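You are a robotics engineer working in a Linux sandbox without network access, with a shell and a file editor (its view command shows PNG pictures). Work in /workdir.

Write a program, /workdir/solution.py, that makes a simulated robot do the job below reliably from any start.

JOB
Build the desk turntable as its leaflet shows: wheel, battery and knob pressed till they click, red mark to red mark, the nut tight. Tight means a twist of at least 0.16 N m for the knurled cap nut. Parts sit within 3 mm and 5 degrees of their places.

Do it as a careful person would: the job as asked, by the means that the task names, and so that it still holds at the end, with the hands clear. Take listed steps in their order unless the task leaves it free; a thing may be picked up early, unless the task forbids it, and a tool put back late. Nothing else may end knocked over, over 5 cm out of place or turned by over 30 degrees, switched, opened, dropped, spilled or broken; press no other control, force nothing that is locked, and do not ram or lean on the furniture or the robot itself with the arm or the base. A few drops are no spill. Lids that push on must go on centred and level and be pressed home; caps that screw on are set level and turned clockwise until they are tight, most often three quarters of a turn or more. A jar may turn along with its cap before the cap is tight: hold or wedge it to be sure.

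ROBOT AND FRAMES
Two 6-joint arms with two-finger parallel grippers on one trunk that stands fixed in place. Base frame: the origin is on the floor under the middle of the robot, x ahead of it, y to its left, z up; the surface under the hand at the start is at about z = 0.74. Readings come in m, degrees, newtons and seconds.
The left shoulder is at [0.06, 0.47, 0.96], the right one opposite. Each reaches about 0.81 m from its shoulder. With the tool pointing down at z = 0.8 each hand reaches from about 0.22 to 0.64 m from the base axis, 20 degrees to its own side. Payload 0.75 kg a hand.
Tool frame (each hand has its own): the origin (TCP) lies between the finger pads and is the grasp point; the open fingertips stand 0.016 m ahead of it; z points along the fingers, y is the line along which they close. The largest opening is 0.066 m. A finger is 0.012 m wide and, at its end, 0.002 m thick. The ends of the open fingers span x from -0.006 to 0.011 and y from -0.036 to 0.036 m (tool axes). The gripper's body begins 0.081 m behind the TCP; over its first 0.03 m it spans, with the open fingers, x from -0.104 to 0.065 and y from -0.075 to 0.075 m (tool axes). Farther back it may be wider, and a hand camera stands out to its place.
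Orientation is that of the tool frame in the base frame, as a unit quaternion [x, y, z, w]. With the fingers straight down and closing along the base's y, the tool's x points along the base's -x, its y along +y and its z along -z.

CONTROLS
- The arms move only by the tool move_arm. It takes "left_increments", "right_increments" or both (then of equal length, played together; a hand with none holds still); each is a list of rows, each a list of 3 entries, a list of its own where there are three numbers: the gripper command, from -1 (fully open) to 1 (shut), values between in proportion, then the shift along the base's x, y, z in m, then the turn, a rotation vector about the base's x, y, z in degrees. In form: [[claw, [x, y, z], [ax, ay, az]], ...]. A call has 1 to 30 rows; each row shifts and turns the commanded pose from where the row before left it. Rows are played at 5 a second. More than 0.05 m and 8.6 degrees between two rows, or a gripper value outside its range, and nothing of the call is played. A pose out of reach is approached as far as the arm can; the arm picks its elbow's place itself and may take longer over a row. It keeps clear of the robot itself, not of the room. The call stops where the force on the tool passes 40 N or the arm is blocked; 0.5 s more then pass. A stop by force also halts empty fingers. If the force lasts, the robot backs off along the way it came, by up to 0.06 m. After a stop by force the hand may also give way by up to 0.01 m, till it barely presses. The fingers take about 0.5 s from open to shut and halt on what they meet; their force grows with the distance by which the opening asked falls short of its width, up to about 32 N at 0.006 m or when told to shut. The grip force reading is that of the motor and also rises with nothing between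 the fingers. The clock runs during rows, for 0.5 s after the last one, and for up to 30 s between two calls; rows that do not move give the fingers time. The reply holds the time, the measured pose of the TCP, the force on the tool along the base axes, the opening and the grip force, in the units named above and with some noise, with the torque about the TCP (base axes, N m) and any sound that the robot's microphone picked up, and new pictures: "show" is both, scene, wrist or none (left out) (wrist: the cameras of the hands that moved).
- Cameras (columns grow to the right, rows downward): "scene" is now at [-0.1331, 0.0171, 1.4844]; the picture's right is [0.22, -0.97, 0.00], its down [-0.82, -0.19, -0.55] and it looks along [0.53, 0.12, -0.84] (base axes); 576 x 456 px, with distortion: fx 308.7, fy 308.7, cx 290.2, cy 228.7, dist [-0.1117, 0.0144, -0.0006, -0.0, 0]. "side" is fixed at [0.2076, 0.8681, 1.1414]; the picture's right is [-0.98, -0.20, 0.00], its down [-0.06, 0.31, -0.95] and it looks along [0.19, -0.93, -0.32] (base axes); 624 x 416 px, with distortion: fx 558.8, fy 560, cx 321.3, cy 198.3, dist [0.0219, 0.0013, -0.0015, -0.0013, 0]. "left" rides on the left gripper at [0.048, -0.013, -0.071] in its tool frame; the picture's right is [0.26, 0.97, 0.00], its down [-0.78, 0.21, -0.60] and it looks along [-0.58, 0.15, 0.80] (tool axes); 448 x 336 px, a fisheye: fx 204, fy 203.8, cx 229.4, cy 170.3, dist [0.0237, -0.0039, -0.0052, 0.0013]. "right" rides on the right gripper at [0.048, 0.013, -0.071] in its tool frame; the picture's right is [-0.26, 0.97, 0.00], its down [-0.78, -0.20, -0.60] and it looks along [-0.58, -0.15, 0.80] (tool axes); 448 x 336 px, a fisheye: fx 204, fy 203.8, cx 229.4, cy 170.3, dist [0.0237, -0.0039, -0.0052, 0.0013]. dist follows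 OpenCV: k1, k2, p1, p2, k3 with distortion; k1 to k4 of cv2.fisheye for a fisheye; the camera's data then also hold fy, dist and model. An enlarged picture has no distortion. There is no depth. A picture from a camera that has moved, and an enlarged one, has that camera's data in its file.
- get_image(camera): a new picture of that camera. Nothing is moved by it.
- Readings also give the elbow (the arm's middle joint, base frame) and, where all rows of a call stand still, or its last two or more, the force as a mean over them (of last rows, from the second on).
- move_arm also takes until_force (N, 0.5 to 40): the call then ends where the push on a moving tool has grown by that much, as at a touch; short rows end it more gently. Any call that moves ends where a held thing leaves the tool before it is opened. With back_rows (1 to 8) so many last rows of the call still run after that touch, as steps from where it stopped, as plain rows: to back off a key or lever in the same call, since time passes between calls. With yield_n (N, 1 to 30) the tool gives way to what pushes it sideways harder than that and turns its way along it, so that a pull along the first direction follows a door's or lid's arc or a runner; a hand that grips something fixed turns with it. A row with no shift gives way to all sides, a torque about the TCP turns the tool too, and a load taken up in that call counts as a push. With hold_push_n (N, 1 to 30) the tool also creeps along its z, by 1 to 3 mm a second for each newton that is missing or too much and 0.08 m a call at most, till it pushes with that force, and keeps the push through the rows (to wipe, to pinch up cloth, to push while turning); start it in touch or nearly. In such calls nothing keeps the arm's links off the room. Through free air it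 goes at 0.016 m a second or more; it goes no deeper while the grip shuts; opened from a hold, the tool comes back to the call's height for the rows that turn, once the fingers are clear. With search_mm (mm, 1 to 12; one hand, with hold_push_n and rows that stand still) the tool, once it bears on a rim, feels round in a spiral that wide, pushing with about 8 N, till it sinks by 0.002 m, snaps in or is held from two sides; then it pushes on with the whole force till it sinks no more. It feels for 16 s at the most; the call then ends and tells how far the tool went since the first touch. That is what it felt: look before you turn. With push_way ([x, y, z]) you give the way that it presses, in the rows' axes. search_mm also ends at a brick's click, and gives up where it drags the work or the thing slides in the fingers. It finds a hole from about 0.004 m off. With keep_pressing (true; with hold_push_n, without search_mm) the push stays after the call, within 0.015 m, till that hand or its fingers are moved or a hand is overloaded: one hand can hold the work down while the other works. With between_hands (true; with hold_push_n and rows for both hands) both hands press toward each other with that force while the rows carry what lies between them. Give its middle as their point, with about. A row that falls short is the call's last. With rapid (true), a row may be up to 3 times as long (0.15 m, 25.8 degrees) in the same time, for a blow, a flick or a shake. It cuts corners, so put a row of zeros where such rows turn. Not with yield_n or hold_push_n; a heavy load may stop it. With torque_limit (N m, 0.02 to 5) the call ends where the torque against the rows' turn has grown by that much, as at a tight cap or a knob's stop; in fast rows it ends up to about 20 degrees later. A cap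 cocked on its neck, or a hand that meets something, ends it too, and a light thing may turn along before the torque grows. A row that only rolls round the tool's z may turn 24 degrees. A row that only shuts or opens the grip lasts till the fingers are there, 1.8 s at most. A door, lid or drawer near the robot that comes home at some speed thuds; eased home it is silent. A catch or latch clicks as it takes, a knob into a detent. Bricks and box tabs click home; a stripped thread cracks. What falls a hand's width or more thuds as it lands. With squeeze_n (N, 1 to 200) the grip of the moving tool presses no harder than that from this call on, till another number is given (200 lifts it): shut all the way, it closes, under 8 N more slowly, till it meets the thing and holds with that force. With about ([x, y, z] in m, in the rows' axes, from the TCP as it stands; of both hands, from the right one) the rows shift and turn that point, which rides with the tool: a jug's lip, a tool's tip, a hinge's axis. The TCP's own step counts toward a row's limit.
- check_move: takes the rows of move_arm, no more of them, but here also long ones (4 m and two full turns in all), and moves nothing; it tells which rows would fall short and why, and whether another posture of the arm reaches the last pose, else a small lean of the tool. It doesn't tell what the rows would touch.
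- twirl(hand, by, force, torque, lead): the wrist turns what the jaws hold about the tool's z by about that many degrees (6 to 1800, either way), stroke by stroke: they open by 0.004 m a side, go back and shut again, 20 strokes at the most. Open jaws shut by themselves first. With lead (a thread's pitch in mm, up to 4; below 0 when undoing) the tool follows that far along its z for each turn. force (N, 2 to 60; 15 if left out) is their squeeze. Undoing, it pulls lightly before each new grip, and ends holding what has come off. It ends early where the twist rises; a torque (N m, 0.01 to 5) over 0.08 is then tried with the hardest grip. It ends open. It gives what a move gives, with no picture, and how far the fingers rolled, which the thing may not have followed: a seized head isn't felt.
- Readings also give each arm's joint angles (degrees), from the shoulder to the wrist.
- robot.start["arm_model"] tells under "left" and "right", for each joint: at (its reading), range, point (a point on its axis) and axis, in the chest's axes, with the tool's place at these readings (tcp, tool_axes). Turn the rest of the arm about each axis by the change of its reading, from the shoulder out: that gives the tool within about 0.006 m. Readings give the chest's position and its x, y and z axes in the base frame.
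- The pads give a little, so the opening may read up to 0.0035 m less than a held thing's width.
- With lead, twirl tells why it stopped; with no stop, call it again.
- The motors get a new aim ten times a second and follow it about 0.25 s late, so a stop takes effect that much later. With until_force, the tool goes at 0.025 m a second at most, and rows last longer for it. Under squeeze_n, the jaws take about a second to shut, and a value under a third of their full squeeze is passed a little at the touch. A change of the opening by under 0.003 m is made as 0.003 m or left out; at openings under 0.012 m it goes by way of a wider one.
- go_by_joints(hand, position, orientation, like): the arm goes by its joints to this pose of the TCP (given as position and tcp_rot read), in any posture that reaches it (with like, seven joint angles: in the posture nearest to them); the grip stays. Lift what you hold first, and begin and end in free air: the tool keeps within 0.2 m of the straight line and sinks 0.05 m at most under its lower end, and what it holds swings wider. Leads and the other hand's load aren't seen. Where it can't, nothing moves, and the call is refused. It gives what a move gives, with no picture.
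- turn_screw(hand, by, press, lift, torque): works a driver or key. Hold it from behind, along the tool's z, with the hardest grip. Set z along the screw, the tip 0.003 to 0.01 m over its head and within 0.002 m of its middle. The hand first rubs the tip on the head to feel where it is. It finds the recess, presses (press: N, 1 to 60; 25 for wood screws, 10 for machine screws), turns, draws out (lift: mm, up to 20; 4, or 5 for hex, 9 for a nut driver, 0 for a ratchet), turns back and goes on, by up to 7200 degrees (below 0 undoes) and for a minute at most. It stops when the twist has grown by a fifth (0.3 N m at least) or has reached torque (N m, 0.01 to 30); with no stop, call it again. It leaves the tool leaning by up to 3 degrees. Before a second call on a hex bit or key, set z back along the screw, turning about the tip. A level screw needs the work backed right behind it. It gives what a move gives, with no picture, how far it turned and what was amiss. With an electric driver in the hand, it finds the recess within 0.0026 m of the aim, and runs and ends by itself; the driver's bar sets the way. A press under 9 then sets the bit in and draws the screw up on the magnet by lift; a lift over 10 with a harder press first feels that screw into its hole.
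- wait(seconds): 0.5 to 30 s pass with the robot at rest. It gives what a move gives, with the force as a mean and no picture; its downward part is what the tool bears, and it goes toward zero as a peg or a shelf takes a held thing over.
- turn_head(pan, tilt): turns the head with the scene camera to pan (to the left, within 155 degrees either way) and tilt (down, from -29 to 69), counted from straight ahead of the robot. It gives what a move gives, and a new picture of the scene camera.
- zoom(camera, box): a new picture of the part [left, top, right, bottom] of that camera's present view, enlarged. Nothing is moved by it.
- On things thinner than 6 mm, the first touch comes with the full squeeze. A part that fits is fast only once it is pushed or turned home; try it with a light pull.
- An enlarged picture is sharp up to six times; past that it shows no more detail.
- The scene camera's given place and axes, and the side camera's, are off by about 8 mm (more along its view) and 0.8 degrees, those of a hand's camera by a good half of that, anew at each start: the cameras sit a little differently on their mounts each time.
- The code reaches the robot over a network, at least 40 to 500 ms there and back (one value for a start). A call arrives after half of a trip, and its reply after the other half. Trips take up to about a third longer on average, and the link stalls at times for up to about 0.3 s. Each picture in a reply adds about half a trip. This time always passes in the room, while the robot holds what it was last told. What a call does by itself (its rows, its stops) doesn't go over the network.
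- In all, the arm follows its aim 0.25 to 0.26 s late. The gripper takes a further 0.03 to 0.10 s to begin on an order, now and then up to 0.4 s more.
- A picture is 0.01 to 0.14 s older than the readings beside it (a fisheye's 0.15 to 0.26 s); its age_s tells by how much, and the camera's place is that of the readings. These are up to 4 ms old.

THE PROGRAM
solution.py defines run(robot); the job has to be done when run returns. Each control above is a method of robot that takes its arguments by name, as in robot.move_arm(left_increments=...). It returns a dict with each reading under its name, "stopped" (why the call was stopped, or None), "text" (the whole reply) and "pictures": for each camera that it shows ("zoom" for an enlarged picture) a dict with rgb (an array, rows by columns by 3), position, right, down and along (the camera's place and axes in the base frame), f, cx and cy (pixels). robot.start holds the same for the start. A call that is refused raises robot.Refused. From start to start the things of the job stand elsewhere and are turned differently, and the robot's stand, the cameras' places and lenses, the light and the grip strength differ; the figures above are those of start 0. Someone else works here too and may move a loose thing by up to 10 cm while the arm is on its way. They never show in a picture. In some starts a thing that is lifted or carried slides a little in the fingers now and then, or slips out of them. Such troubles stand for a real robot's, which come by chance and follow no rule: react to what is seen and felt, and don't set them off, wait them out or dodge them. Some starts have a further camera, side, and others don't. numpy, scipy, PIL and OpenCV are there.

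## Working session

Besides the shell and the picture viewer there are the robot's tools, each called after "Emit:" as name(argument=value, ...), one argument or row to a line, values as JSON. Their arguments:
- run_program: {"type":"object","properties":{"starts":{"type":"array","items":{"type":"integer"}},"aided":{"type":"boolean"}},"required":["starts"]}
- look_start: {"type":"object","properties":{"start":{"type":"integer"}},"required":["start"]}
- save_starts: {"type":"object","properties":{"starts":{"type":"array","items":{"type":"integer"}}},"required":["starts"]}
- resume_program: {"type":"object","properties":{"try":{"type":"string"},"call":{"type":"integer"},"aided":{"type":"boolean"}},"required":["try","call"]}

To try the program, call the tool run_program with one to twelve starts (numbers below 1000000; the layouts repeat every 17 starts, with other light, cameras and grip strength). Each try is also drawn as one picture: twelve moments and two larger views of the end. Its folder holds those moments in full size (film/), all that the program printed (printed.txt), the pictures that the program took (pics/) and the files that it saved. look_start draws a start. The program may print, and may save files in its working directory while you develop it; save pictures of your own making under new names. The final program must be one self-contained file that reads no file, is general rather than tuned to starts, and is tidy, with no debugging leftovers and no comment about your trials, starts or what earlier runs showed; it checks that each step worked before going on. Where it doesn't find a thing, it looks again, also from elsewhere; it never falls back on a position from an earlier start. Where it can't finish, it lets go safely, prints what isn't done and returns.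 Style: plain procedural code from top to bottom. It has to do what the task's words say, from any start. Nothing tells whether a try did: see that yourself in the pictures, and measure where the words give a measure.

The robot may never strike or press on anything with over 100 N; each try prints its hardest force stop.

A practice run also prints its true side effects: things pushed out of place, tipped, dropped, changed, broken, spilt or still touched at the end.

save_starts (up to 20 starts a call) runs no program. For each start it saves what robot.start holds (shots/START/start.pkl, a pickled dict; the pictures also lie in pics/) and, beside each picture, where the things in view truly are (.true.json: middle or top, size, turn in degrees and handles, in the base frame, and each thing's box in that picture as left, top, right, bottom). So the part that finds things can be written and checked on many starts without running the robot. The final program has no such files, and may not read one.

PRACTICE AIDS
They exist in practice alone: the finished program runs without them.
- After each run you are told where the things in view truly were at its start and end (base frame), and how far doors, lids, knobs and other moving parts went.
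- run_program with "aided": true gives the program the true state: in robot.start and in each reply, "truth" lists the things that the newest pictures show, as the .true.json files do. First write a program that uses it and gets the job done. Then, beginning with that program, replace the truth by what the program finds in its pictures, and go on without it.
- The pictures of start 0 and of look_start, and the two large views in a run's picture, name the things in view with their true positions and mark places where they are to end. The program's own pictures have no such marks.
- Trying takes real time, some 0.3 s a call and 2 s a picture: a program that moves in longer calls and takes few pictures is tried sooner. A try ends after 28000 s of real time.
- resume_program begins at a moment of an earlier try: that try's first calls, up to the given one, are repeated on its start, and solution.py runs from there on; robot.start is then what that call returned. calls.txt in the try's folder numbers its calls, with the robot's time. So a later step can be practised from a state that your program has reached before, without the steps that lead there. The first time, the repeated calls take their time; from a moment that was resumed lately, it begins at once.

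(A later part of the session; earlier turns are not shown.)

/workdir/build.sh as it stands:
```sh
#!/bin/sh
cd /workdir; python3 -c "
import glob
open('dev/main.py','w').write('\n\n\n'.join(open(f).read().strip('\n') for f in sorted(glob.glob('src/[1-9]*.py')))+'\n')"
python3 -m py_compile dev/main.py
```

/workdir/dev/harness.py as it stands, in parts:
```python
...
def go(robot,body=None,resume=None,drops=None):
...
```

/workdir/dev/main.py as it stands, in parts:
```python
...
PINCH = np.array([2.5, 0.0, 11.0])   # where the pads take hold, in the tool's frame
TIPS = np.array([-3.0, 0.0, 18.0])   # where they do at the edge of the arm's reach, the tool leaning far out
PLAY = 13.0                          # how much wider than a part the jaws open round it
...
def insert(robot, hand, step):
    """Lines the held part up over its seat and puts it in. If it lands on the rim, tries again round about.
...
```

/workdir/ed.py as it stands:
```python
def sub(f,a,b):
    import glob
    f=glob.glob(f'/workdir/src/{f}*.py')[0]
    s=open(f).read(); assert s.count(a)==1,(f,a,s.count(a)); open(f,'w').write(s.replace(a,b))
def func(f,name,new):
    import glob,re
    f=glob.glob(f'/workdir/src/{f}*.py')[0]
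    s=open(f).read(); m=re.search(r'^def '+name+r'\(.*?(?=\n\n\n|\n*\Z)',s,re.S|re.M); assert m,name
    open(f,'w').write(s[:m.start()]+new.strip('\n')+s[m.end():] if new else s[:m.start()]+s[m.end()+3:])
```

```bash
cd /workdir && cat src/8_handling.py
```

```text
# ---------------------------------------------------------------- picking and carrying

HOVER = 45.0


def nearest_alike(kind, goal, X):
    """The pose as good as the goal that a part reaches from pose X by the least turn."""
    if kind not in ROUND:
        return max(goal @ SYMMETRIES[kind], key=lambda Y: np.trace(Y[:3, :3].T @ X[:3, :3]))
    axis = goal[:3, 2] * (-1 if kind == 'roller' and goal[:3, 2] @ X[:3, 2] < 0 else 1)
    return pose(Rotation.align_vectors([axis], [X[:3, 2]])[0].as_matrix() @ X[:3, :3], goal[:3, 3])


def refine(name, view, radius):
    """A lying thing's pose in a hand's view, sought within radius of where it was, and how well it fits."""
    shape, X, blinds = shape_of(kind_of(name)), THINGS[name], obstacles(but=name)
    start = slide(shape, X, view, radius, blinds, 3)[1]
    return best_of(fit(shape, Y, [view], (6, 6, 1, 1, 1, 10), blinds, (12, 6, 4, 3)) for Y in (X, start))


def inspect(robot, hand, name):
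    """Brings the places of a thing and its neighbours up to date by the hand's camera.
    Returns how much lower than the table the arm sees them, or None if the thing is not there."""
    kind = kind_of(name)
    middle = middle_of(kind, THINGS[name])
    view = look(robot, hand, middle, SIZES[kind] + 45)
    seen = [name]
    for other in [other for other in THINGS if other != name]:
        if norm(middle_of(kind_of(other), THINGS[other]) - middle) < SIZES[kind_of(other)] + 45:
            X, quality = refine(other, view, 6)
            if quality > 0.6 and len(outline(SHAPES[kind_of(other)], X, view)[0]) > 80:
                THINGS[other] = X
                seen.append(other)
    X, quality = refine(name, view, 12)
    if quality < 0.68 and kind not in ('base', 'guard'):
        Y, match = recognise(kind, view, middle, 22, obstacles(but=name), may_lean(name))
        X, quality = best_of([(X, quality), (Y, match * plausible(kind, Y, but=name))])
    if quality < 0.5:
        WORLD['in vain'].setdefault(kind, []).append(THINGS.pop(name)[:3, 3])
        return None
    THINGS[name] = right_way_round(kind, X, view, THINGS[name])
    sink = np.clip(TABLE - min(corners(kind_of(each), THINGS[each])[:, 2].min() for each in seen), 0, 8)
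    THINGS.update({each: raised(THINGS[each], sink) for each in seen})
    return sink


def examine(robot, name):
    """Inspects a thing from above with the nearer hand, clear of the fingers. Tells whether it is there."""
    middle = middle_of(kind_of(name), THINGS[name])
    hand = min(SIDE, key=lambda hand: norm(middle - shoulder(hand)))
    T = pointing(heading(middle - shoulder(hand)), 0.7 * lean(hand, middle))
    travel(robot, hand, shift(middle - apply(T, [30, 0, 90 + SIZES[kind_of(name)]])) @ T)
    return inspect(robot, hand, name) is not None


def gripping(hand):
    return ARMS[hand]['opening'] > max(ARMS[hand]['width'] - 6, 1)


def held_pose(hand):
    return tool_pose(hand) @ ARMS[hand]['held']


def let_go(robot, hand, rise=HOVER):
    """Opens the jaws where the hand stands and lifts it clear."""
    ARMS[hand]['part'] = None
    set_jaws(robot, hand, ARMS[hand]['width'] + PLAY, 4)
    glide(robot, hand, raised(tool_pose(hand), rise))


def approach(robot, name, seat, shunned):
    """Brings a hand over a thing, ready for its next move. Returns that move, or None."""
    for _ in range(3):
        move = plan(name, seat, shunned)
        if move is None:
            return None
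        hand = move['hand']
        park(robot, OTHER[hand])
        ARMS[hand].update(claw=claw_for(move['width'] + PLAY), width=move['width'])
        if not travel(robot, hand, raised(move['pick'], HOVER)) or (sink := inspect(robot, hand, name)) is None:
            return None
        target = nearest_alike(kind_of(name), THINGS[name], move['pick'] @ inv(move['grip'])) @ move['grip']
        change = offset(target, move['pick'])
        cost = (strain(hand, kind_of(name), target[None], slack=3)
                + crowding(target[None], move['width'], reliefs(but=name)))
        if norm(change[:3]) < 20 and norm(change[3:]) < 15 and np.isfinite(cost):
            return {**move, 'pick': raised(target, -sink), 'pose': raised(THINGS[name], -sink)}
    return None


def pick(robot, name, seat, shunned=None):
    """Takes hold of a thing for its next move. Returns that move, or None if it did not work."""
    move = approach(robot, name, seat, shunned)
    if move is None:
        return None
    hand, arm = move['hand'], ARMS[move['hand']]
    if (settle(robot, hand, raised(move['pick'], 22), within=1.5, tries=3) and glide(robot, hand, move['pick'], pace=8)
            and settle(robot, hand, move['pick'], within=2, tries=1)):
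        set_jaws(robot, hand, 0, 5)
        if gripping(hand) and arm['opening'] < move['width'] + 2.5:
            WORLD['picked'].add(name)
            WORLD['last seen'][name] = WORLD['colours'], middle_of(kind_of(name), THINGS.pop(name))
            arm.update(part=name, held=inv(tool_pose(hand)) @ move['pose'], origin=move['pick'])
            arm['held'][1, 3] -= apply(arm['held'] @ move['grip'], PINCH)[1]
            return move
    arm['setbacks'].append(move['pick'])
    let_go(robot, hand)
    return None


def find_held(robot, hand, least=0.35):
    """Brings the pose of the part between the fingers up to date; it may have slid or swung there.
    Tells whether it is there."""
    arm, kind = ARMS[hand], kind_of(ARMS[hand]['part'])
    if not gripping(hand):
        return False
    view = look(robot, hand, middle_of(kind, held_pose(hand)), SIZES[kind] + 8)
    axis, trials = (view['tool'] @ arm['held'])[:3, 2], []
    for swing, depth in ((0, 0), (0, 5), (0, -5), (15, 0), (-15, 0), (30, 0), (-30, 0), (0, 10)):
        X = view['tool'] @ shift(PINCH + depth * UP) @ turn(1, swing) @ shift(-PINCH) @ arm['held']
        for start, reach in ((X, 12), (slide(SHAPES[kind], X, view, 8, shrink=5, level=False)[1], 24)):
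            Y, quality = fit(SHAPES[kind], start, [view], (3, 3, 3, 5, 5, 5), (), (reach, 12, 6, 4, 3), X, spacing=6)
            trials.append((Y, quality - min(angle_between(Y[:3, 2], axis) / 150, 0.1)))
        X, quality = best_of(trials)
        if quality > 0.7:
            break
    if quality > least:
        arm['held'] = inv(view['tool']) @ X
    return quality > least


def carry(robot, hand, target):
    """Travels with a part, no higher than it must, so that it does not fall far if it slips out."""
    arm, over = ARMS[hand], arc(hand, target)
    rim = corners(kind_of(arm['part']), np.eye(4))
    points = np.r_[hand_points(arm['opening']), apply(arm['held'], np.r_[rim, rim / 2])]
    heights = np.maximum(widened(reliefs(but=None)[0], 25), TABLE + 20) + 25
    spare = np.array([max(np.min(p[:, 2] - heights[cell_of(p)]), 0) for p in (apply(T, points) for T in over)])
    apart = np.abs(np.arange(len(over))[:, None] - np.arange(len(over)))
    drops = (spare + 15 * np.maximum(apart - 1, 0)).min(1)
    return travel(robot, hand, target, [raised(T, -drop) for T, drop in zip(over, drops)])


def tool_for(hand, goal):
    """The tool's pose that puts the held part at the goal."""
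    return nearest_alike(kind_of(ARMS[hand]['part']), goal, held_pose(hand)) @ inv(ARMS[hand]['held'])


def set_down(robot, hand, place):
    """Stands the held part on the table."""
    name = ARMS[hand]['part']
    find_held(robot, hand)
    if gripping(hand):
        glide(robot, hand, tool_for(hand, place), pace=8)
        THINGS[name] = nearest_alike(kind_of(name), place, held_pose(hand))
    let_go(robot, hand)


def put_aside(robot, hand):
    """Frees a hand of the part that it still holds; that part is then to be found afresh."""
    arm, name = ARMS[hand], ARMS[hand]['part']
    heights = reliefs(but=name)
    trials = [(arm['origin'] @ arm['held'], -1000, arm['origin'])]
    for X in waypoints(name, held_pose(hand), heights):
        tools = X @ SYMMETRIES[kind_of(name)] @ inv(arm['held'])
        costs = strain(hand, kind_of(name), tools) + crowding(tools, arm['width'], heights)
        trials.append((X, -costs.min(), tools[costs.argmin()]))
    place, _, tool = best_of(trials)
    if not gripping(hand) or carry(robot, hand, raised(tool, 25)):
        set_down(robot, hand, place)
        THINGS.pop(name, None)


# ---------------------------------------------------------------- fitting

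# How high over its seat a part first meets it.
ENTRY = {'roller': 14.5, 'motor': 6.5, 'bearing': 66.7, 'wheel': 9, 'platter': 39.7, 'nut': 9.5, 'guard': 14,
         'knob': 12, 'battery': 6}
CLICKING = ('wheel', 'knob', 'battery')
SWING = 160.0   # how far the wrist rolls either way in a stroke
TIGHT = 0.19    # N m: the twist asked of the nut, with a margin for the noise of its reading


def find_base(robot, hand, seat, blinds, far_end=False):
    """Brings the base's pose up to date by the hand's camera, which looks toward a seat and, if told, the far end.
    Returns the view of the seat, or None if the base is not there."""
    shape, X, spots = shape_of('base'), THINGS['base'], [seat[:3, 3] * [0.7, 0.7, 0]] + [[70, 0, 0]] * far_end
    views = [look(robot, hand, apply(X, spot + 20 * UP), 110) for spot in spots]
    trials = []
    for radius, yaw in ((0, 0), (8, 0), (30, 0), (30, -5), (30, 5)):
        start = slide(shape, X @ turn(2, yaw), views[-1], radius, blinds, 4)[1] if radius else X
        level = on_table(*start[:2, 3], heading(start[:, 0]))
        trials.append(fit(shape, start, views, (4, 4, 3, 0.3, 0.3, 2), blinds, (12, 8, 4, 3, 3)[not radius:], level))
        if trials[-1][1] > 0.6:
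            break
    X, quality = best_of(trials)
    if quality < 0.45 or abs(X[2, 3] - TABLE) > 8:
        return None
    THINGS['base'] = X
    return views[0]


def aim(robot, hand, step):
    """The tool's pose that seats the held part, by fresh looks at the part and the base; None if that can't be done."""
    kind, seat = STEPS[step]
    if not find_held(robot, hand):
        return None
    if find_base(robot, hand, seat, moved(SHAPES[kind], held_pose(hand))['solids'], kind == 'platter') is None:
        return None
    target = tool_for(hand, THINGS['base'] @ seat)
    return target if np.isfinite(strain(hand, kind, target[None], slack=8)) else None


def bear_down(robot, hand, target, pushes):
    """Holds the hand at the target while it pushes with these forces in turn."""
    q = joints_for(hand, target)
    way = np.sign(joints_for(hand, raised(target, -5)) - q)
    play(robot, hand, [command_for(hand, q, way, push) for push in pushes], still=0)


def press(robot, hand, target, force):
    """Pushes down with a force that grows evenly, rocking a little, and eases off again."""
    forces = np.r_[np.arange(2, force, 3), [force] * 4]
    bear_down(robot, hand, target, [apply(turn(2, 90 * k), [1, 0, -f]) for k, f in enumerate(forces)])
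    follow(robot, hand, [ARMS[hand]['joints']] * 3)


def press_home(robot, hand, target, kind, clicks):
    """Presses a part that clicks harder and harder until it has, and any other lightly."""
    for force in (12, 18, 25, 32) if kind in CLICKING else (4,):
        if kind not in CLICKING or WORLD['clicks'] == clicks:
            press(robot, hand, target, force)


def wind_back(robot, hand):
    """Rolls the wrist back to the start of a stroke."""
    roll(robot, hand, SIDE[hand] * ARMS[hand]['joints'][5] - SWING, 23)


def wiggle_in(robot, hand, rim):
    """Sets the part on a rim and circles there under a light push. Tells whether it has sunk in."""
    glide(robot, hand, rim, pace=2)
    circling = [apply(turn(2, 60 * k), [f / 2, 0, -f]) for k, f in enumerate(np.linspace(2, 4.5, 20))]
    bear_down(robot, hand, rim, circling + [-4.5 * UP] * 3)
    return height_over(hand, rim) < 0


def lower_in(robot, hand, kind, target, wiggling):
    """Lowers the part into its seat. Tells whether it got past the rim, and the spindle's shoulder."""
    for rim in (ENTRY[kind], ENTRY[kind] - 10.5)[:2 if kind in ('bearing', 'platter') else 1]:
        if wiggling and not wiggle_in(robot, hand, raised(target, rim - 1)):
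            return False
        glide(robot, hand, raised(target, rim - 6.5), pace=3)
        if height_over(hand, target) > rim - 3:
            return False
    return glide(robot, hand, target, pace=5)


def start_thread(robot, hand, target):
    """Sets the nut on the spindle and gives it one stroke. Tells whether the thread has drawn it down."""
    glide(robot, hand, raised(target, ENTRY['nut'] - 3), pace=2, push=-UP)
    before = height_over(hand, target)
    roll(robot, hand, SWING + SIDE[hand] * ARMS[hand]['joints'][5], 12)
    return height_over(hand, target) < min(before - 0.6, ENTRY['nut'] - 0.5)


def leaning(target, seat, corner, share, inset, height):
    """The tool's pose that tips the battery onto one of its corners, that far from the pocket's corner."""
    R, (x, y) = seat[:3, :3], corner
    step = np.r_[R @ [-inset * x, -inset * y, height], R @ [-4.5 * y * share, 10 * x * share, 0]]
    return twisted(target, step, apply(seat, [11 * x, 25 * y, 0]))


def hook_in(robot, hand, target, seat, attempt):
    """The battery's pocket has no lead-in: dips one corner in, pushes it into the pocket's corner,
    rights the battery there and presses. Tells whether it went down."""
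    clicks, choices = WORLD['clicks'], [(1, 1), (-1, 1), (1, -1), (-1, -1)]
    tools = np.array([leaning(target, seat, corner, 1, 0, 2) for corner in choices])
    costs = strain(hand, 'battery', tools, slack=8) + crowding(tools, ARMS[hand]['width'] - PLAY, reliefs(but=None))
    corner = choices[np.argsort(costs)[attempt % max(np.isfinite(costs).sum(), 1)]]
    settle(robot, hand, leaning(target, seat, corner, 1, 3, 10), within=1.2, tries=4)
    glide(robot, hand, leaning(target, seat, corner, 1, 3, -1), pace=3)
    path = [joints_for(hand, leaning(target, seat, corner, share, 0, -1)) for share in np.linspace(1, 0, 8)]
    way = np.sign(joints_for(hand, leaning(target, seat, corner, 1, 0, -6)) - path[0]) * [0, 1, 1, 0, 0, 0]
    pushes = [seat[:3, :3] @ [corner[0] * force, corner[1] * force, -2] for force in (0.5, 1, 1.5, 1.8)]
    play(robot, hand, [command_for(hand, path[0], way, push) for push in pushes])
    follow(robot, hand, path, pushes[-1])
    press(robot, hand, target, 15)
    return WORLD['clicks'] > clicks or height_over(hand, target) < 2.5


def insert(robot, hand, step):
    """Lines the held part up over its seat and puts it in. If it lands on the rim, tries again round about.
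    Returns the tool's pose at the seat, or None if that fails."""
    kind, seat = STEPS[step]
    for attempt in range(14):
        if kind == 'nut':
            wind_back(robot, hand)
        target = aim(robot, hand, step)
        if target is None:
            return None
        over = shift(apply(turn(2, 137.5 * attempt), [0.7 * np.sqrt(max(attempt - 1, 0)), 0, 0])) @ target
        if not settle(robot, hand, raised(over, ENTRY[kind] + 3), within=2 if kind == 'battery' else 0.6, tries=6):
            return None
        if kind == 'battery':
            entered = hook_in(robot, hand, target, THINGS['base'] @ seat, attempt)
        elif kind == 'nut':
            entered = start_thread(robot, hand, over)
        else:
            entered = lower_in(robot, hand, kind, over, wiggling=attempt > 0)
        if entered:
            return target
        glide(robot, hand, pose(tool_pose(hand)[:3, :3], over[:3, 3] + (ENTRY[kind] + 8) * UP))
    return None


def check_seat(robot, hand, step):
    """Looks at a part on the base. Returns its pose, or None if it is not seen, and whether it sits in its place.
    The motor has to fit well, since its outline is much the same when it lies on its side."""
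    kind, seat = STEPS[step]
    view = find_base(robot, hand, seat, moved(SHAPES[kind], THINGS['base'] @ seat)['solids'])
    if view is None:
        return None, False
    place, blinds = THINGS['base'] @ seat, moved(shape_of('base'), THINGS['base'])['solids']
    X, quality = best_of(fit(SHAPES[kind], raised(place, height), [view], (1, 1, 5, 4, 4, 4), blinds, (8, 4, 3, 3))
                         for height in (0, 3, 7, 12))
    if quality < 0.4:
        return None, False
    X = read_label(X, view, place) if kind == 'battery' else X
    error = offset(X, nearest_alike(kind, place, X), middle_of(kind, place))
    seated = norm(error[:2]) < 2.2 and -4 < error[2] < 2.3 and norm(error[3:]) < 5
    return X, seated and (kind != 'motor' or quality > 0.65)


def over_nut(hand, X):
    """The tool's pose for turning the nut at pose X: upright, the fingertips clear of the platter's hub."""
    tips = np.r_[X[:2, 3], max(X[2, 3] + 3, THINGS['base'][2, 3] + 75.5)]
    return nearest_alike('nut', shift(tips) @ UPSIDE_DOWN, tool_pose(hand)) @ shift([-1.5, 0, -17])


def find_nut(robot, hand, X):
    """Looks between the open fingers for the nut at pose X. Tells whether it stands on the spindle."""
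    ARMS[hand]['held'] = inv(tool_pose(hand)) @ X
    if not find_held(robot, hand, least=0.5):
        return False
    X = held_pose(hand)
    return 66 < X[2, 3] - THINGS['base'][2, 3] < 86 and angle_between(X[:3, 2], UP) < 10


def grip_nut(robot, hand, seat):
    """Lets go of the nut, rolls back, and takes hold of it again in its middle. Tells whether it is on the spindle."""
    arm, X = ARMS[hand], held_pose(hand)
    set_jaws(robot, hand, arm['width'] + PLAY, 3)
    wind_back(robot, hand)
    if not find_nut(robot, hand, X):
        glide(robot, hand, raised(tool_pose(hand), 30))
        find_base(robot, hand, seat, ())
        X = THINGS['base'] @ seat
        settle(robot, hand, raised(over_nut(hand, X), 22), within=1.5)
        if not any(find_nut(robot, hand, raised(X, height)) for height in (0, 7)):
            return False
    X = held_pose(hand)
    settle(robot, hand, over_nut(hand, X), within=1, tries=5)
    arm['held'] = inv(tool_pose(hand)) @ X
    arm['held'][1, 3] = 0
    set_jaws(robot, hand, 0, 4)
    return gripping(hand) and arm['opening'] < arm['width'] + 2.5


def twist_nut(robot, hand):
    """Turns the nut on in short steps, bearing down so that the base stays.
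    Returns the twist that it takes; that is the peak, since the pads slip from rib to rib."""
    follow(robot, hand, [ARMS[hand]['joints']], push=-4 * UP)
    twists = []
    while len(twists) < 4 and sum(twists[-2:]) < 0.54:
        twists.append(abs(roll(robot, hand, 6, 4)[hand + '_wrist_torque'][2]))
    follow(robot, hand, [ARMS[hand]['joints']] * 2)
    return np.mean(sorted(twists)[-2:])


def tighten(robot, hand, seat):
    """Screws the nut down, stroke by stroke. Tells whether it is tight; None if it has come off the spindle.
    The twist read at the end of a free stroke is the wrist's own friction."""
    arm, frictions, snug = ARMS[hand], [0.04], False
    for _ in range(15):
        if not any(grip_nut(robot, hand, seat) for _ in range(3)):
            return None
        follow(robot, hand, [arm['joints']], still=0)
        if snug:
            twist = twist_nut(robot, hand) - np.mean(frictions)
            if twist > TIGHT:
                return True
            snug = twist > 0.08
        else:
            stroke = roll(robot, hand, SWING + SIDE[hand] * arm['joints'][5], 12, torque_limit=0.12)
            twist = stroke[hand + '_wrist_torque'][2]
            snug = bool(stroke['stopped']) or abs(twist) > 0.13
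            frictions += [] if snug else [twist]
    return False


def tap_home(robot, hand, kind, X, clicks):
    """Presses with the shut fingertips on a part that stands at pose X, not quite home."""
    middle = middle_of(kind, X)
    top = np.r_[middle[:2], corners(kind, X)[:, 2].max()]
    T = pointing(heading(top - shoulder(hand)), lean(hand, top))
    target = shift(top - apply(T, [2.5, 0, 17])) @ T
    ARMS[hand]['claw'] = claw_for(12)
    travel(robot, hand, raised(target, 8))
    settle(robot, hand, raised(target, 4), within=1.5, tries=2)
    glide(robot, hand, target, pace=3)
    press_home(robot, hand, target, kind, clicks)
    let_go(robot, hand, rise=HOVER + 15)


def audit(robot, steps):
    """Looks at the parts of these steps from aslant, in doubt from both sides.
    One that is out of its place is to be fitted again."""
    doubtful = dict.fromkeys(steps)
    for hand in SIDE:
        if doubtful:
            park(robot, OTHER[hand])
            travel(robot, hand, viewpoint(hand, apply(THINGS['base'], 30 * UP), 0, 25, 260))
        for step in list(doubtful):
            name = WORLD['done'].pop(step)
            doubtful[step], seated = check_seat(robot, hand, step)
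            WORLD['done'][step] = name
            if seated:
                del doubtful[step]
    for step, X in doubtful.items():
        name = WORLD['done'].pop(step)
        if X is not None:
            THINGS[name] = X


def click_home(robot, hand, step, clicks):
    """Presses again on a part that has not clicked yet. Tells whether it has then."""
    for _ in range(3):
        if WORLD['clicks'] == clicks and (X := check_seat(robot, hand, step)[0]) is not None:
            tap_home(robot, hand, STEPS[step][0], X, clicks)
    return WORLD['clicks'] > clicks


def mount(robot, hand, step):
    """Fits the held part and checks it. A part that does not go in stays in the hand."""
    (kind, seat), name, clicks = STEPS[step], ARMS[hand]['part'], WORLD['clicks']
    target = insert(robot, hand, step)
    if target is None:
        return
    if kind == 'nut':
        tight = tighten(robot, hand, seat)
        let_go(robot, hand)
        if tight is not None:
            WORLD['done'][step] = name
            WORLD['doubts'][step] = None if tight else 'the nut is not tight'
        return
    press_home(robot, hand, target, kind, clicks)
    let_go(robot, hand, rise=max(HOVER, ENTRY[kind] + 10))
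    if kind in CLICKING:
        fast = click_home(robot, hand, step, clicks)
        WORLD['doubts'][step] = None if fast else f'the {kind} has not clicked'
    else:
        fast = check_seat(robot, hand, step)[1]
    WORLD['done'][step] = name
    if not fast:
        audit(robot, [step])


def advance(robot, name, step, stand=None, shunned=None):
    """Makes one move with a part: to its seat if that can be done, else to a better place on the table."""
    kind, seat = STEPS[step]
    move = pick(robot, name, (THINGS['base'] if stand is None else stand) @ seat, shunned)
    if move is None:
        return
    hand, arm, place = move['hand'], ARMS[move['hand']], move['place']
    if (glide(robot, hand, raised(tool_pose(hand), 15), pace=6, still=0)
            and carry(robot, hand, raised(move['put'], ENTRY[kind] + 14 if place is None else 25))):
        mount(robot, hand, step) if place is None else set_down(robot, hand, place)
    elif gripping(hand) and norm((tool_pose(hand) - move['pick'])[:2, 3]) < 40:
        arm['setbacks'].append(move['pick'])
        set_down(robot, hand, move['pose'])
    if arm['part'] and gripping(hand):
        arm['setbacks'].append(move['put'])
    elif arm['part']:
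        let_go(robot, hand)


def clear(robot, names, stand, shunned):
    """Takes the first of these parts that can be moved out of the shunned cells. Tells whether there was one."""
    for name in names:
        steps = [step for step, (kind, _) in enumerate(STEPS) if kind == kind_of(name)]
        if steps and plan(name, stand @ STEPS[steps[0]][1], shunned):
            advance(robot, name, steps[0], stand, shunned)
            return True
    return False


def pull_base(robot, stand):
    """Slides the base by its spindle to its new stand."""
    move = pick(robot, 'base', stand)
    if move is not None:
        hand = move['hand']
        here = tool_pose(hand)
        target = shift((stand - held_pose(hand))[:3, 3] * [1, 1, 0]) @ here
        glide(robot, hand, target, pace=8, push=3 * unit((target - here)[:3, 3]))
        follow(robot, hand, [ARMS[hand]['joints']] * 2)
        THINGS['base'] = on_table(*held_pose(hand)[:2, 3], heading(held_pose(hand)[:, 0]))
        let_go(robot, hand, rise=60)
```

```bash
cd /workdir && python3 - <<'E'
from ed import *
sub(6,"TIPS = np.array([-3.0, 0.0, 18.0])   # where","TIPS = np.array([-1.5, 0.0, 16.0])   # where")
E
./build.sh; awk 'length>120' dev/main.py; grep -n "^TIPS" dev/main.py; cat t51.py | head -30; timeout 300 python3 t51.py 2>&1 | tail -12; cat dev/harness.py
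```

```text
1064:TIPS = np.array([-1.5, 0.0, 16.0])   # where they do at the edge of the arm's reach, the tool leaning far out
"""reach by kind and yaw on a bare table"""
import t48; from t48 import *
for d,x in zip((ARMS,THINGS,WORLD),pickle.load(open(FILES[0],'rb'))): d.clear(); d.update(x)
for a in ARMS.values(): a['zero']=np.zeros(6)
h=[np.full(GROUND.shape[:2],TABLE,'f4')]*3
for kind in ('roller','motor','bearing','wheel','nut','knob','battery','guard','platter'):
    for r,(rest,per) in enumerate(RESTS[kind][:3 if kind=='roller' else 1]):
        out=[]
        for yaw in np.arange(0,min(per,180) or 1,15):
            lo,hi=500,800
            while hi-lo>3:
                d=(lo+hi)/2; p=shoulder('right')+d*np.array([np.cos(.63),np.sin(.63),0])
                c=options(kind,resting(kind,turn(2,yaw+36)@rest,p[0],p[1]),h)[0]
                lo,hi=(d,hi) if np.isfinite(c[len(c)//2:].min()) else (lo,d)
            out.append(int(lo))
        print(kind,r,out)
roller 0 [741, 739, 741, 739, 743, 739, 741, 739, 741, 741, 741, 739]
roller 1 [743, 739, 739, 741, 741, 732, 732, 725, 736, 732, 739, 739]
roller 2 [741]
motor 0 [743, 748, 748, 748, 748, 748]
bearing 0 [741]
wheel 0 [739]
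nut 0 [741]
knob 0 [741]
battery 0 [736, 736, 713, 680, 715, 739, 741, 739, 715, 682, 717, 741]
guard 0 [755, 757, 734, 699, 734, 757, 755, 757, 734, 699, 734, 757]
platter 0 [692]
"""Dev harness: logs, overlays, checkpoints, replay."""
import sys, os, time, pickle, copy, traceback, glob
sys.path.insert(0,'/workdir/dev')
import numpy as np, cv2
import main as M
np.set_printoptions(precision=1,suppress=True,linewidth=200)
S=dict(call=0,t=0,depth=0,log=None,fits=[],truth={},save=True,npic=0,replies={},last=None)
def log(*a):
    print(f"[{S['call']:4d} {S['t']:6.1f}]"+'  '*S['depth'],*a,file=S['log'],flush=True)
class Proxy:
    def __init__(s,robot): s.robot=robot; s.start=robot.start; s.Refused=robot.Refused
    def __getattr__(s,name):
        def call(**k):
            S['call']+=1
            try: r=getattr(s.robot,name)(**k)
            except s.Refused as e: log('REFUSED',name,e); raise
            S['t']=r.get('time_s',S['t'])
            if 'left_position' in r: S['last']=r
            if S['save']:
                with open('replies.pkl','ab') as f:
                    pickle.dump((S['call'],name,k,{**r,'pictures':{c:{a:b for a,b in p.items() if a!='rgb' or name=='turn_head'} for c,p in r.get('pictures',{}).items()}}),f)
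            extra=[l for l in r['text'].split('\n') if not l.startswith(('time_s','left_','right_','chest','head pan','left joints allow','right joints allow','truth')) and l.strip()]
            if r.get('heard'): log('heard',r['heard'])
            extra=[l for l in extra if not l.startswith(('stops so far','heard'))]
            if name!='zoom' and (r.get('stopped') or extra and name!='turn_head' and extra!=['ok']): log('<<',name,r.get('stopped'),' | '.join(extra)[:300])
            seen={}
            for t in r.get('truth') or []: seen.setdefault(t['name'],[]).append(t)
            S['truth'].update(seen)
            return r
        return call
def short(a):
    if isinstance(a,np.ndarray):
        if a.shape==(4,4): return f"<{a[0,3]:.1f},{a[1,3]:.1f},{a[2,3]:.1f} t{M.angle_between(a[:3,2],M.UP*np.sign(a[2,2]+1e-9)):.1f} y{M.heading(a[:,0]):.0f}>"
        return str(a) if a.size<8 else '.'
    if isinstance(a,dict): return ('{'+' '.join(f'{k}={short(v)}' for k,v in a.items() if k!='grip')+'}') if 'grip' in a else '.'
    if isinstance(a,tuple): return '('+' '.join(map(short,a))+')'
    if isinstance(a,(float,np.floating)): return f'{a:.2f}'
    if isinstance(a,(str,int,bool,np.bool_,np.integer)) or a is None: return str(a)
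    return ''
def overlay(tag):
    byview={}
    for shape,X,q,views,blinds in S['fits']:
        for v in views:
            e=byview.setdefault(id(v),(v,{}))[1]; k=len(shape['edges'])
            if k not in e or q>e[k][2]: e[k]=(shape,X,q,blinds)
    S['fits'].clear()
    for v,e in byview.values():
        im=np.clip(v['image'],0,255).astype('u1'); y=14
        for shape,X,q,blinds in e.values():
            for u in M.outline(v.get('shape',shape),X,v,blinds,5)[1]: cv2.circle(im,(int(u[0]*16),int(u[1]*16)),12,(255,0,255),-1,cv2.LINE_AA,4)
        cv2.putText(im,f"{v.get('call',0)} {tag} "+' '.join(f'{x[2]:.2f}' for x in e.values()),(3,14),0,0.5,(255,0,0),1,cv2.LINE_AA)
        cv2.imwrite(f"{S['dir']}/{v.get('call',0):04d}_{tag}.jpg",im[...,::-1],[1,92])
    return [[round(x[2],2) for x in e.values()] for v,e in byview.values()]
def trace(name,pic=False,post=None,enter=False):
    if not hasattr(M,name): return
    f=getattr(M,name)
    def g(*a,**k):
        args=' '.join(filter(None,map(short,a)))
        if enter: log(name,args); S['depth']+=1
        if pic: S['fits'].clear()
        try: r=f(*a,**k)
        finally: S['depth']-=enter
        o=overlay(name) if pic else ''
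        p=post(r,*a) if post else ''
        if p is not None: log('=',name,'' if enter else args,'->',short(r),o,p)
        return r
    setattr(M,name,g)
def miss(r,robot,hand,target,*a,**k):
    L=S['last']; return f"err{M.offset(M.tool_pose(hand),target)} F{np.array(L[hand+'_wrist_force'])}"
def told(n):
    if n not in S.get('dropped',()): return ''
    k=M.kind_of(n); X=M.THINGS.get(n)
    return ' MID'+('-' if X is None else str(M.middle_of(k,X).round()))+' TRUE'+str([([round(1000*c) for c in t['centre']],t['tilt']) for name,ts in S['truth'].items() if k in name and ('holder' not in name and 'guard' not in name or k=='guard') for t in ts])
def dropper(counts,seed):
    rng=np.random.default_rng(seed); travel=M.travel; S['dropped']=set()
    def t(robot,hand,target,over=None):
        arm=M.ARMS[hand]
        if over is None or counts.get(M.kind_of(arm['part']),0)<rng.random(): return travel(robot,hand,target,over)
        counts[M.kind_of(arm['part'])]-=1
        path=M.line(hand,M.tool_pose(hand),over[0],30)+[M.joints_for(hand,T) for T in over[1:]]+M.line(hand,over[-1],target,25)
        k=rng.integers(1,len(path)+1); cs=[M.command_for(hand,q,0) for q in path[:k+3]]; rows=[]
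        for i,c in enumerate(cs+cs[-1:]*2):
            st=M.offset(c,arm['command']); n=int(max(M.norm(st[:3])/48,M.norm(st[3:])/8.4))+1; arm['command']=c
            rows+=[[1 if i<k else M.claw_for(arm['width']+12),(st[:3]/n/1000).tolist(),(st[3:]/n).tolist()]]*n
        for f in range(0,len(rows),30):
            if M.note(robot.move_arm(**{hand+'_increments':rows[f:f+30]}))['stopped']: M.halted(hand); break
        arm['claw']=M.claw_for(arm['width']+12); M.glide(robot,hand,M.raised(M.tool_pose(hand),40)); M.set_jaws(robot,hand,0,5)
        log('DROP',arm['part'],k,len(path),short(M.forward(hand,path[k-1]))); S['dropped'].add(arm['part']); return False
    M.travel=t
def state(): return copy.deepcopy((M.ARMS,M.THINGS,{k:v for k,v in M.WORLD.items()}))
def restore(st):
    for d,s in zip((M.ARMS,M.THINGS,M.WORLD),copy.deepcopy(st)): d.clear(); d.update(s)
    W=M.WORLD
    if 'last seen' not in W:
        W['last seen']=dict(W.get('picked',{})); W['picked']=set(W.get('picked',{})); W['strayed']=set()
        if 'colours' in W:
            for n in M.NAMES:
                if n in M.THINGS: W['last seen'][n]=W['colours'],M.middle_of(M.kind_of(n),M.THINGS[n])
                elif n not in W['last seen'] and W['in vain'].get(M.kind_of(n)): W['last seen'][n]=W['colours'],W['in vain'][M.kind_of(n)][-1]
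def checkpoint():
    if S['save']: pickle.dump(state(),open(f"cp/{S['call']:04d}.pkl",'wb'))
def install(dir='ov',logfile='log.txt'):
    S['log']=open(logfile,'w') if logfile else sys.stdout; S['dir']=dir; os.makedirs(dir,exist_ok=True)
    if S['save']: os.makedirs('cp',exist_ok=True)
    fit=M.fit
    def fit2(shape,X,views,freedom,blinds=(),*a,**k):
        r=fit(shape,X,views,freedom,blinds,*a,**k); S['fits'].append((shape,r[0],r[1],views,blinds)); return r
    M.fit=fit2
    zoom=M.zoom
    def zoom2(*a,**k):
        v=zoom(*a,**k); v['call']=S['call']; return v
    M.zoom=zoom2
    ov=M.overview
    def ov2(*a,**k):
        S['view']=ov(*a,**k); return S['view']
    M.overview=ov2
    def surveyed(r,*a,**k):
        S['fits'].clear(); v=S['view']; im=np.clip(v['image'],0,255).astype('u1')
        for n,X in M.THINGS.items():
            for u in M.outline(M.shape_of(M.kind_of(n)),X,v,M.obstacles(n),3)[1]: cv2.circle(im,(int(u[0]*16),int(u[1]*16)),8,(255,0,255),-1,cv2.LINE_AA,4)
        cv2.imwrite(f"{S['dir']}/{v['call']:04d}_survey.jpg",im[...,::-1],[1,92])
        return 'missing '+str([n for n in M.NAMES if n not in M.THINGS and n not in M.WORLD['done'].values()])
    trace('survey',post=surveyed); trace('search',post=lambda r,robot,n,*a:short(M.THINGS.get(n))+told(n))
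    for n in ('calibrate','advance','pick','mount','insert','pull_base','set_down','tighten','put_aside','tap_home','audit','look_around','twist_nut','grip_nut','make_room','click_home','hook_in','start_thread','wiggle_in','retrieve','examine'): trace(n,enter=True)
    trace('find_fingers'); trace('choose_stand'); trace('plan'); trace('solve_zeros',post=lambda *a:str([M.ARMS[h]['zero'] for h in M.SIDE]))
    trace('inspect',True,lambda r,robot,h,n:short(M.THINGS.get(n))+told(n))
    trace('find_held',True,lambda r,robot,h,*a:f"{M.ARMS[h]['held'][:3,3]} z{M.ARMS[h]['held'][:3,2]*57.3} w{M.ARMS[h]['opening']:.1f}")
    trace('find_base',True,lambda *a:short(M.THINGS.get('base')))
    trace('check_seat',True,lambda r,robot,h,step,*a:'' if r[0] is None else str(M.offset(r[0],M.nearest_alike(M.STEPS[step][0],M.THINGS['base']@M.STEPS[step][1],r[0]),M.middle_of(M.STEPS[step][0],r[0]))))
    for n in ('glide','settle','travel','press'): trace(n,post=miss)
    trace('lower_in')
    trace('roll',post=lambda r,robot,h,*a,**k:f"q{M.ARMS[h]['joints'][5]:.1f} T{r[h+'_wrist_torque'][2]} w{M.ARMS[h]['opening']:.1f} z{M.held_pose(h)[2,3]-M.THINGS['base'][2,3]:.1f}")
    trace('set_jaws',post=lambda r,robot,h,*a:f"w{M.ARMS[h]['opening']:.1f}")
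    for n in ('next_move','mount','tighten'):
        def wrap(f,n=n):
            def g(*a,**k):
                log('---- CHECKPOINT',n,S['call']); checkpoint()
                try: return f(*a,**k)
                except Exception:
                    if n=='next_move': log('EXC',traceback.format_exc()); S['depth']=0
                    raise
            return g
        setattr(M,n,wrap(getattr(M,n)))
def go(robot,body=None,resume=None,drops=None):
    install(); p=Proxy(robot)
    if drops: dropper(drops,int(os.getcwd().split('start')[-1])); M.PATIENCE=20
    if resume:
        restore(pickle.load(open(f'/workdir/runs/{resume[0]}/cp/{resume[1]:04d}.pkl','rb'))); S['call']=resume[1]; S['last']=robot.start
        M.wake=lambda r:None
    t=time.time()
    try: (body or M.run)(p)
    except Exception as e:
        log(traceback.format_exc()); print('EXC',repr(e)[:200])
    print('done',len(M.WORLD['done']),'cpu',round(time.process_time()),'calls',S['call'],'t',S['t'],'real',round(time.time()-t))
class Replay:
    class Refused(Exception): pass
    def __init__(s,run,call):
        s.run=f'/workdir/runs/{run}'; s.R={}; s.n=call; s.start=None
        with open(s.run+'/replies.pkl','rb') as f:
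            try:
                while True: c,name,k,r=pickle.load(f); s.R[c]=(name,k,r)
            except EOFError: pass
        fs=sorted(glob.glob(s.run+'/pics/*_zoom.png'),key=lambda f:int(f.split('/')[-1].split('_')[0])); cs=[c for c in s.R if s.R[c][0]=='zoom']
        s.files=dict(zip(cs,fs[len(fs)-len(cs):]))
    def __getattr__(s,name):
        def call(**k):
            s.n+=1; n,kk,r=s.R[s.n]
            if n!=name: raise StopIteration(f'diverged at {s.n}: {name} vs {n}')
            r=copy.deepcopy(r)
            if name=='zoom': r['pictures']['zoom']['rgb']=cv2.imread(s.files[s.n])[...,::-1]
            return r
        return call
def replay(run,call,logfile=None):
    S['save']=False
    if S['log'] is None: install('/workdir/v/ov',logfile)
    restore(pickle.load(open(f'/workdir/runs/{run}/cp/{call:04d}.pkl','rb'))); S['call']=call
    return Proxy(Replay(run,call))
def truth(robot,cam,*names):
    r=robot.zoom(camera=cam,box=[60,30,390,300])
    return [(t['name'][-5:],[round(1000*c) for c in t['centre']],t['yaw'],t['tilt'],*[{a:b} for a,b in t.items() if a not in('name','centre','yaw','tilt','size','foot_top_z','box')]) for t in r.get('truth',[]) if any(n in t['name'] for n in names)]
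```

```bash
cd /workdir && ls runs/037_start158/cp | tr '\n' ' ' && cat > solution.py <<'E'
import sys; sys.path.insert(0,'/workdir/dev')
import harness as H
def run(robot): H.go(robot,resume=('037_start158',224))
E
```

```text
0003.pkl 0051.pkl 0078.pkl 0095.pkl 0110.pkl 0123.pkl 0135.pkl 0150.pkl 0162.pkl 0168.pkl 0189.pkl 0202.pkl 0217.pkl 0224.pkl 0231.pkl 0238.pkl 0245.pkl 0252.pkl 0259.pkl 0266.pkl 0273.pkl 0280.pkl 0287.pkl 0294.pkl 0301.pkl 0308.pkl 0315.pkl 0322.pkl 
```

Emit:
resume_program(
  try="037_start158",
  call=224,
  aided=true,
)

```text
start 158: the program ran to its end; ended at 1069 s after 400 calls; force stops 0; side effects: none; picture: runs/039_start158/film.png
truly, at the start (base frame, m): turntable base middle [0.517, 0.01, 0.781], turned -92.0 degrees; roller middle [0.369, 0.088, 0.752], turned -62.0 degrees; roller middle [0.628, -0.086, 0.752], turned -71.0 degrees; roller middle [0.561, 0.242, 0.752], turned 54.0 degrees; brass bearing middle [0.328, 0.219, 0.754], turned 115.0 degrees; stepper motor middle [0.644, -0.017, 0.76], turned 141.0 degrees; dotted platter middle [0.579, -0.27, 0.755], turned -167.0 degrees; wheel guard middle [0.328, -0.097, 0.768], turned -57.0 degrees; drive wheel middle [0.316, 0.118, 0.747], turned -159.0 degrees; knurled cap nut middle [0.307, 0.038, 0.748], turned 54.0 degrees; battery pack middle [0.351, -0.29, 0.751], turned 104.0 degrees; speed knob middle [0.329, -0.213, 0.75], turned 28.0 degrees; roller holder middle [0.523, 0.185, 0.756], turned -90.0 degrees; copper heat sink middle [0.458, 0.45, 0.757], turned -84.0 degrees; white plug middle [0.346, -0.429, 0.746], turned 0.0 degrees; white plug middle [0.3, -0.429, 0.746], turned 0.0 degrees
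truly, at the end (base frame, m): turntable base middle [0.383, -0.128, 0.781], turned -69.0 degrees; roller middle [0.349, -0.04, 0.77], turned -69.0 degrees; roller middle [0.336, -0.124, 0.77], turned 51.0 degrees; roller middle [0.417, -0.094, 0.77], turned 171.0 degrees; brass bearing middle [0.367, -0.086, 0.769], turned 168.0 degrees; stepper motor middle [0.397, -0.166, 0.768], turned 111.0 degrees; dotted platter middle [0.367, -0.086, 0.797], turned -162.0 degrees; wheel guard middle [0.401, -0.175, 0.783], turned -69.0 degrees; drive wheel middle [0.397, -0.166, 0.786], turned -2.0 degrees; knurled cap nut middle [0.367, -0.086, 0.82], turned -120.0 degrees; battery pack middle [0.442, -0.213, 0.763], turned -69.0 degrees; speed knob middle [0.374, -0.239, 0.765], turned 66.0 degrees; white plug middle [0.3, -0.429, 0.746], turned 0.0 degrees; white lead middle [0.323, -0.544, 0.743]; white plug middle [0.346, -0.429, 0.746], turned 0.0 degrees; green plug middle [0.405, -0.429, 0.745], turned 0.0 degrees
The turntable is built.
done 11 cpu 18 calls 624 t 1069.3 real 1408
```

```bash
cd /workdir && W=170 ./lg 039_start158 224 400 'make_room|advance|= pick|REFUSED|EXC' | head -30
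```

```text
228 make_room motor <40.3,0.0,7.5 t0.0 y0>
230 advance guard 8 <395.3,-129.4,740.8 t0.1 y-75> .
241 advance 
241 make_room 
245 advance motor 3
326 advance 
330 advance bearing 4
367 advance 
371 advance wheel 5
```

View /workdir/runs/039_start158/film.png

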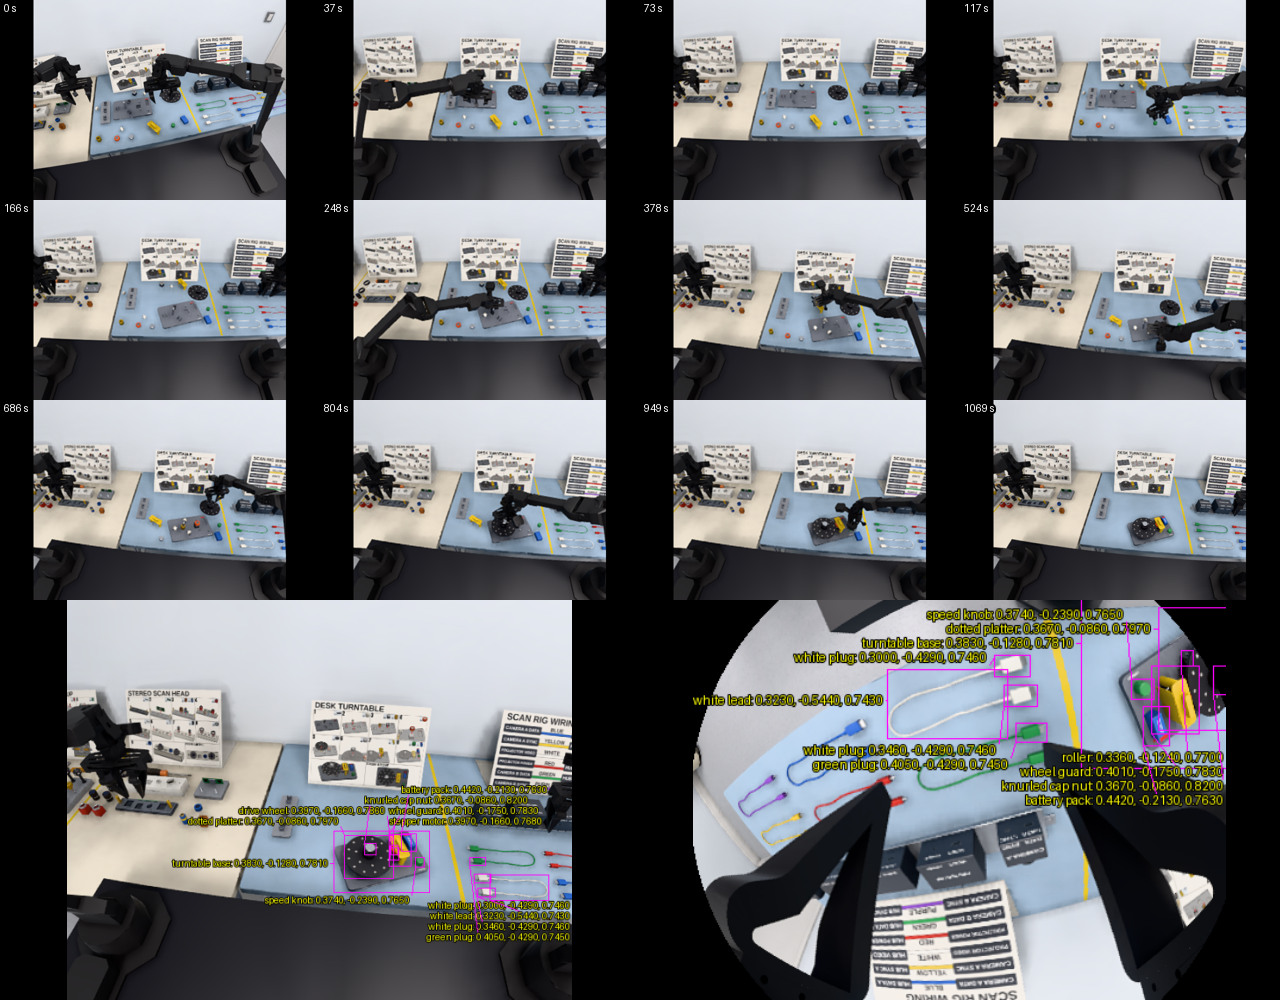

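```bash
cd /workdir && W=190 ./lg 039_start158 245 326 'find_held|find_base|lower_in|check_seat|wiggle_in ->|plan|settle' | head -70
```

```text
245 plan motor -> {hand=right width=5 pick=<634.2,-23.4,784.1 t45.6 y28> put=<396.4,-167.0,792.4 t45.0 y-7> place=None cost=14.27} 
245 plan motor None -> {hand=right width=5 pick=<634.2,-23.4,784.1 t45.6 y28> put=<396.4,-167.0,792.4 t45.0 y-7> place=None cost=14.27} 
250 settle err[ 0.2 -0.6 -1.1 -0. -0.2 -0.3] F[-9.9 -9.4 2.7]
251 settle err[-0.3 0.3 -1. -0.1 -0.1 -0. ] F[-10.6 -8.9 3.4]
255 find_held [[0.7]] [-24.7 0.3 36.6] z[ 40.9 -0.2 -40.1] w3.8
256 find_base <40.3,0.0,7.5 t0.0 y0> False -> . [[0.81]] <394.3,-127.5,740.2 t0.3 y-75>
262 settle err[-0.4 0.2 -0.5 -0.1 0.1 0. ] F[-0.4 -1.3 -2.4]
263 lower_in motor <396.4,-165.0,791.0 t45.3 y-8> -> False 
265 find_held [[0.78]] [-25.6 0. 37. ] z[ 41.5 0. -39.5] w3.8
266 find_base <40.3,0.0,7.5 t0.0 y0> False -> . [[0.82]] <394.5,-127.7,740.2 t0.3 y-75>
272 settle err[-0.1 1.8 -0.2 0.5 0. 0.1] F[-1. -1. 0.1]
274 wiggle_in -> False 
274 lower_in motor <396.1,-165.5,791.8 t46.2 y-6> -> False 
276 find_held [[0.78]] [-26.1 0.4 36.7] z[ 42.2 -0.6 -38.7] w3.8
277 find_base <40.3,0.0,7.5 t0.0 y0> False -> . [[0.81]] <394.1,-127.8,740.2 t0.3 y-75>
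281 settle err[-0.3 0.3 -0.3 -0. -0.1 0.2] F[ 0. 1.4 -2.5]
283 wiggle_in -> False 
283 lower_in motor <395.6,-166.3,791.8 t47.2 y-7> -> False 
285 find_held [[0.71]] [-26. 0.6 37.8] z[ 41.5 -1. -39.5] w3.8
286 find_base <40.3,0.0,7.5 t0.0 y0> False -> . [[0.82]] <394.0,-127.5,740.1 t0.3 y-75>
287 settle err[ 0.3 0.4 0.3 0.1 -0.2 -0. ] F[-2.7 -4.6 0.9]
289 wiggle_in -> False 
289 lower_in motor <396.0,-164.6,792.5 t46.2 y-7> -> False 
291 find_held [[0.76]] [-25.6 0.2 36.8] z[ 41.6 -0.2 -39.4] w3.8
292 find_base <40.3,0.0,7.5 t0.0 y0> False -> . [[0.82]] <394.2,-127.6,740.3 t0.4 y-75>
294 settle err[ 0.2 0.4 0.5 -0.1 0.2 -0. ] F[ 2. 1.9 -2. ]
296 wiggle_in -> False 
296 lower_in motor <394.8,-165.5,791.7 t46.3 y-6> -> False 
298 find_held [[0.75]] [-26.9 0.4 36. ] z[ 43.5 -0.7 -37.3] w3.8
299 find_base <40.3,0.0,7.5 t0.0 y0> False -> . [[0.8]] <394.3,-127.3,740.0 t0.3 y-75>
300 settle err[-0.3 0.2 -0.5 -0.3 -0. 0.2] F[0.6 0.5 1.1]
302 wiggle_in -> False 
302 lower_in motor <396.4,-166.3,791.3 t49.2 y-5> -> False 
304 find_held [[0.72]] [-26.8 0.6 36.3] z[ 43.3 -1. -37.5] w3.8
305 find_base <40.3,0.0,7.5 t0.0 y0> False -> . [[0.81]] <393.9,-127.4,740.0 t0.3 y-75>
310 settle err[-0.5 0.3 -0.2 0.3 0. -0.1] F[ 1.1 2.3 -1.7]
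312 wiggle_in -> False 
312 lower_in motor <394.4,-164.3,791.6 t48.9 y-5> -> False 
314 find_held [[0.74]] [-26.4 0.7 35.5] z[ 43.5 -1.1 -37.3] w4.2
315 find_base <40.3,0.0,7.5 t0.0 y0> False -> . [[0.82]] <393.9,-127.7,740.2 t0.3 y-75>
317 settle err[ 0.1 0.4 -0.4 -0. 0.3 0.3] F[-0.1 0.5 -4.6]
321 lower_in motor <394.2,-168.4,790.9 t49.1 y0> 
326 find_base <40.3,0.0,7.5 t0.0 y0> -> . [[0.8]] <394.0,-127.2,740.2 t0.3 y-75>
326 check_seat 3 -> (<404.4,-166.4,748.6 t1.0 y-74> True) [[0.78]] [-0. -0.2 0.9 -0.6 0.4 0.5]
```

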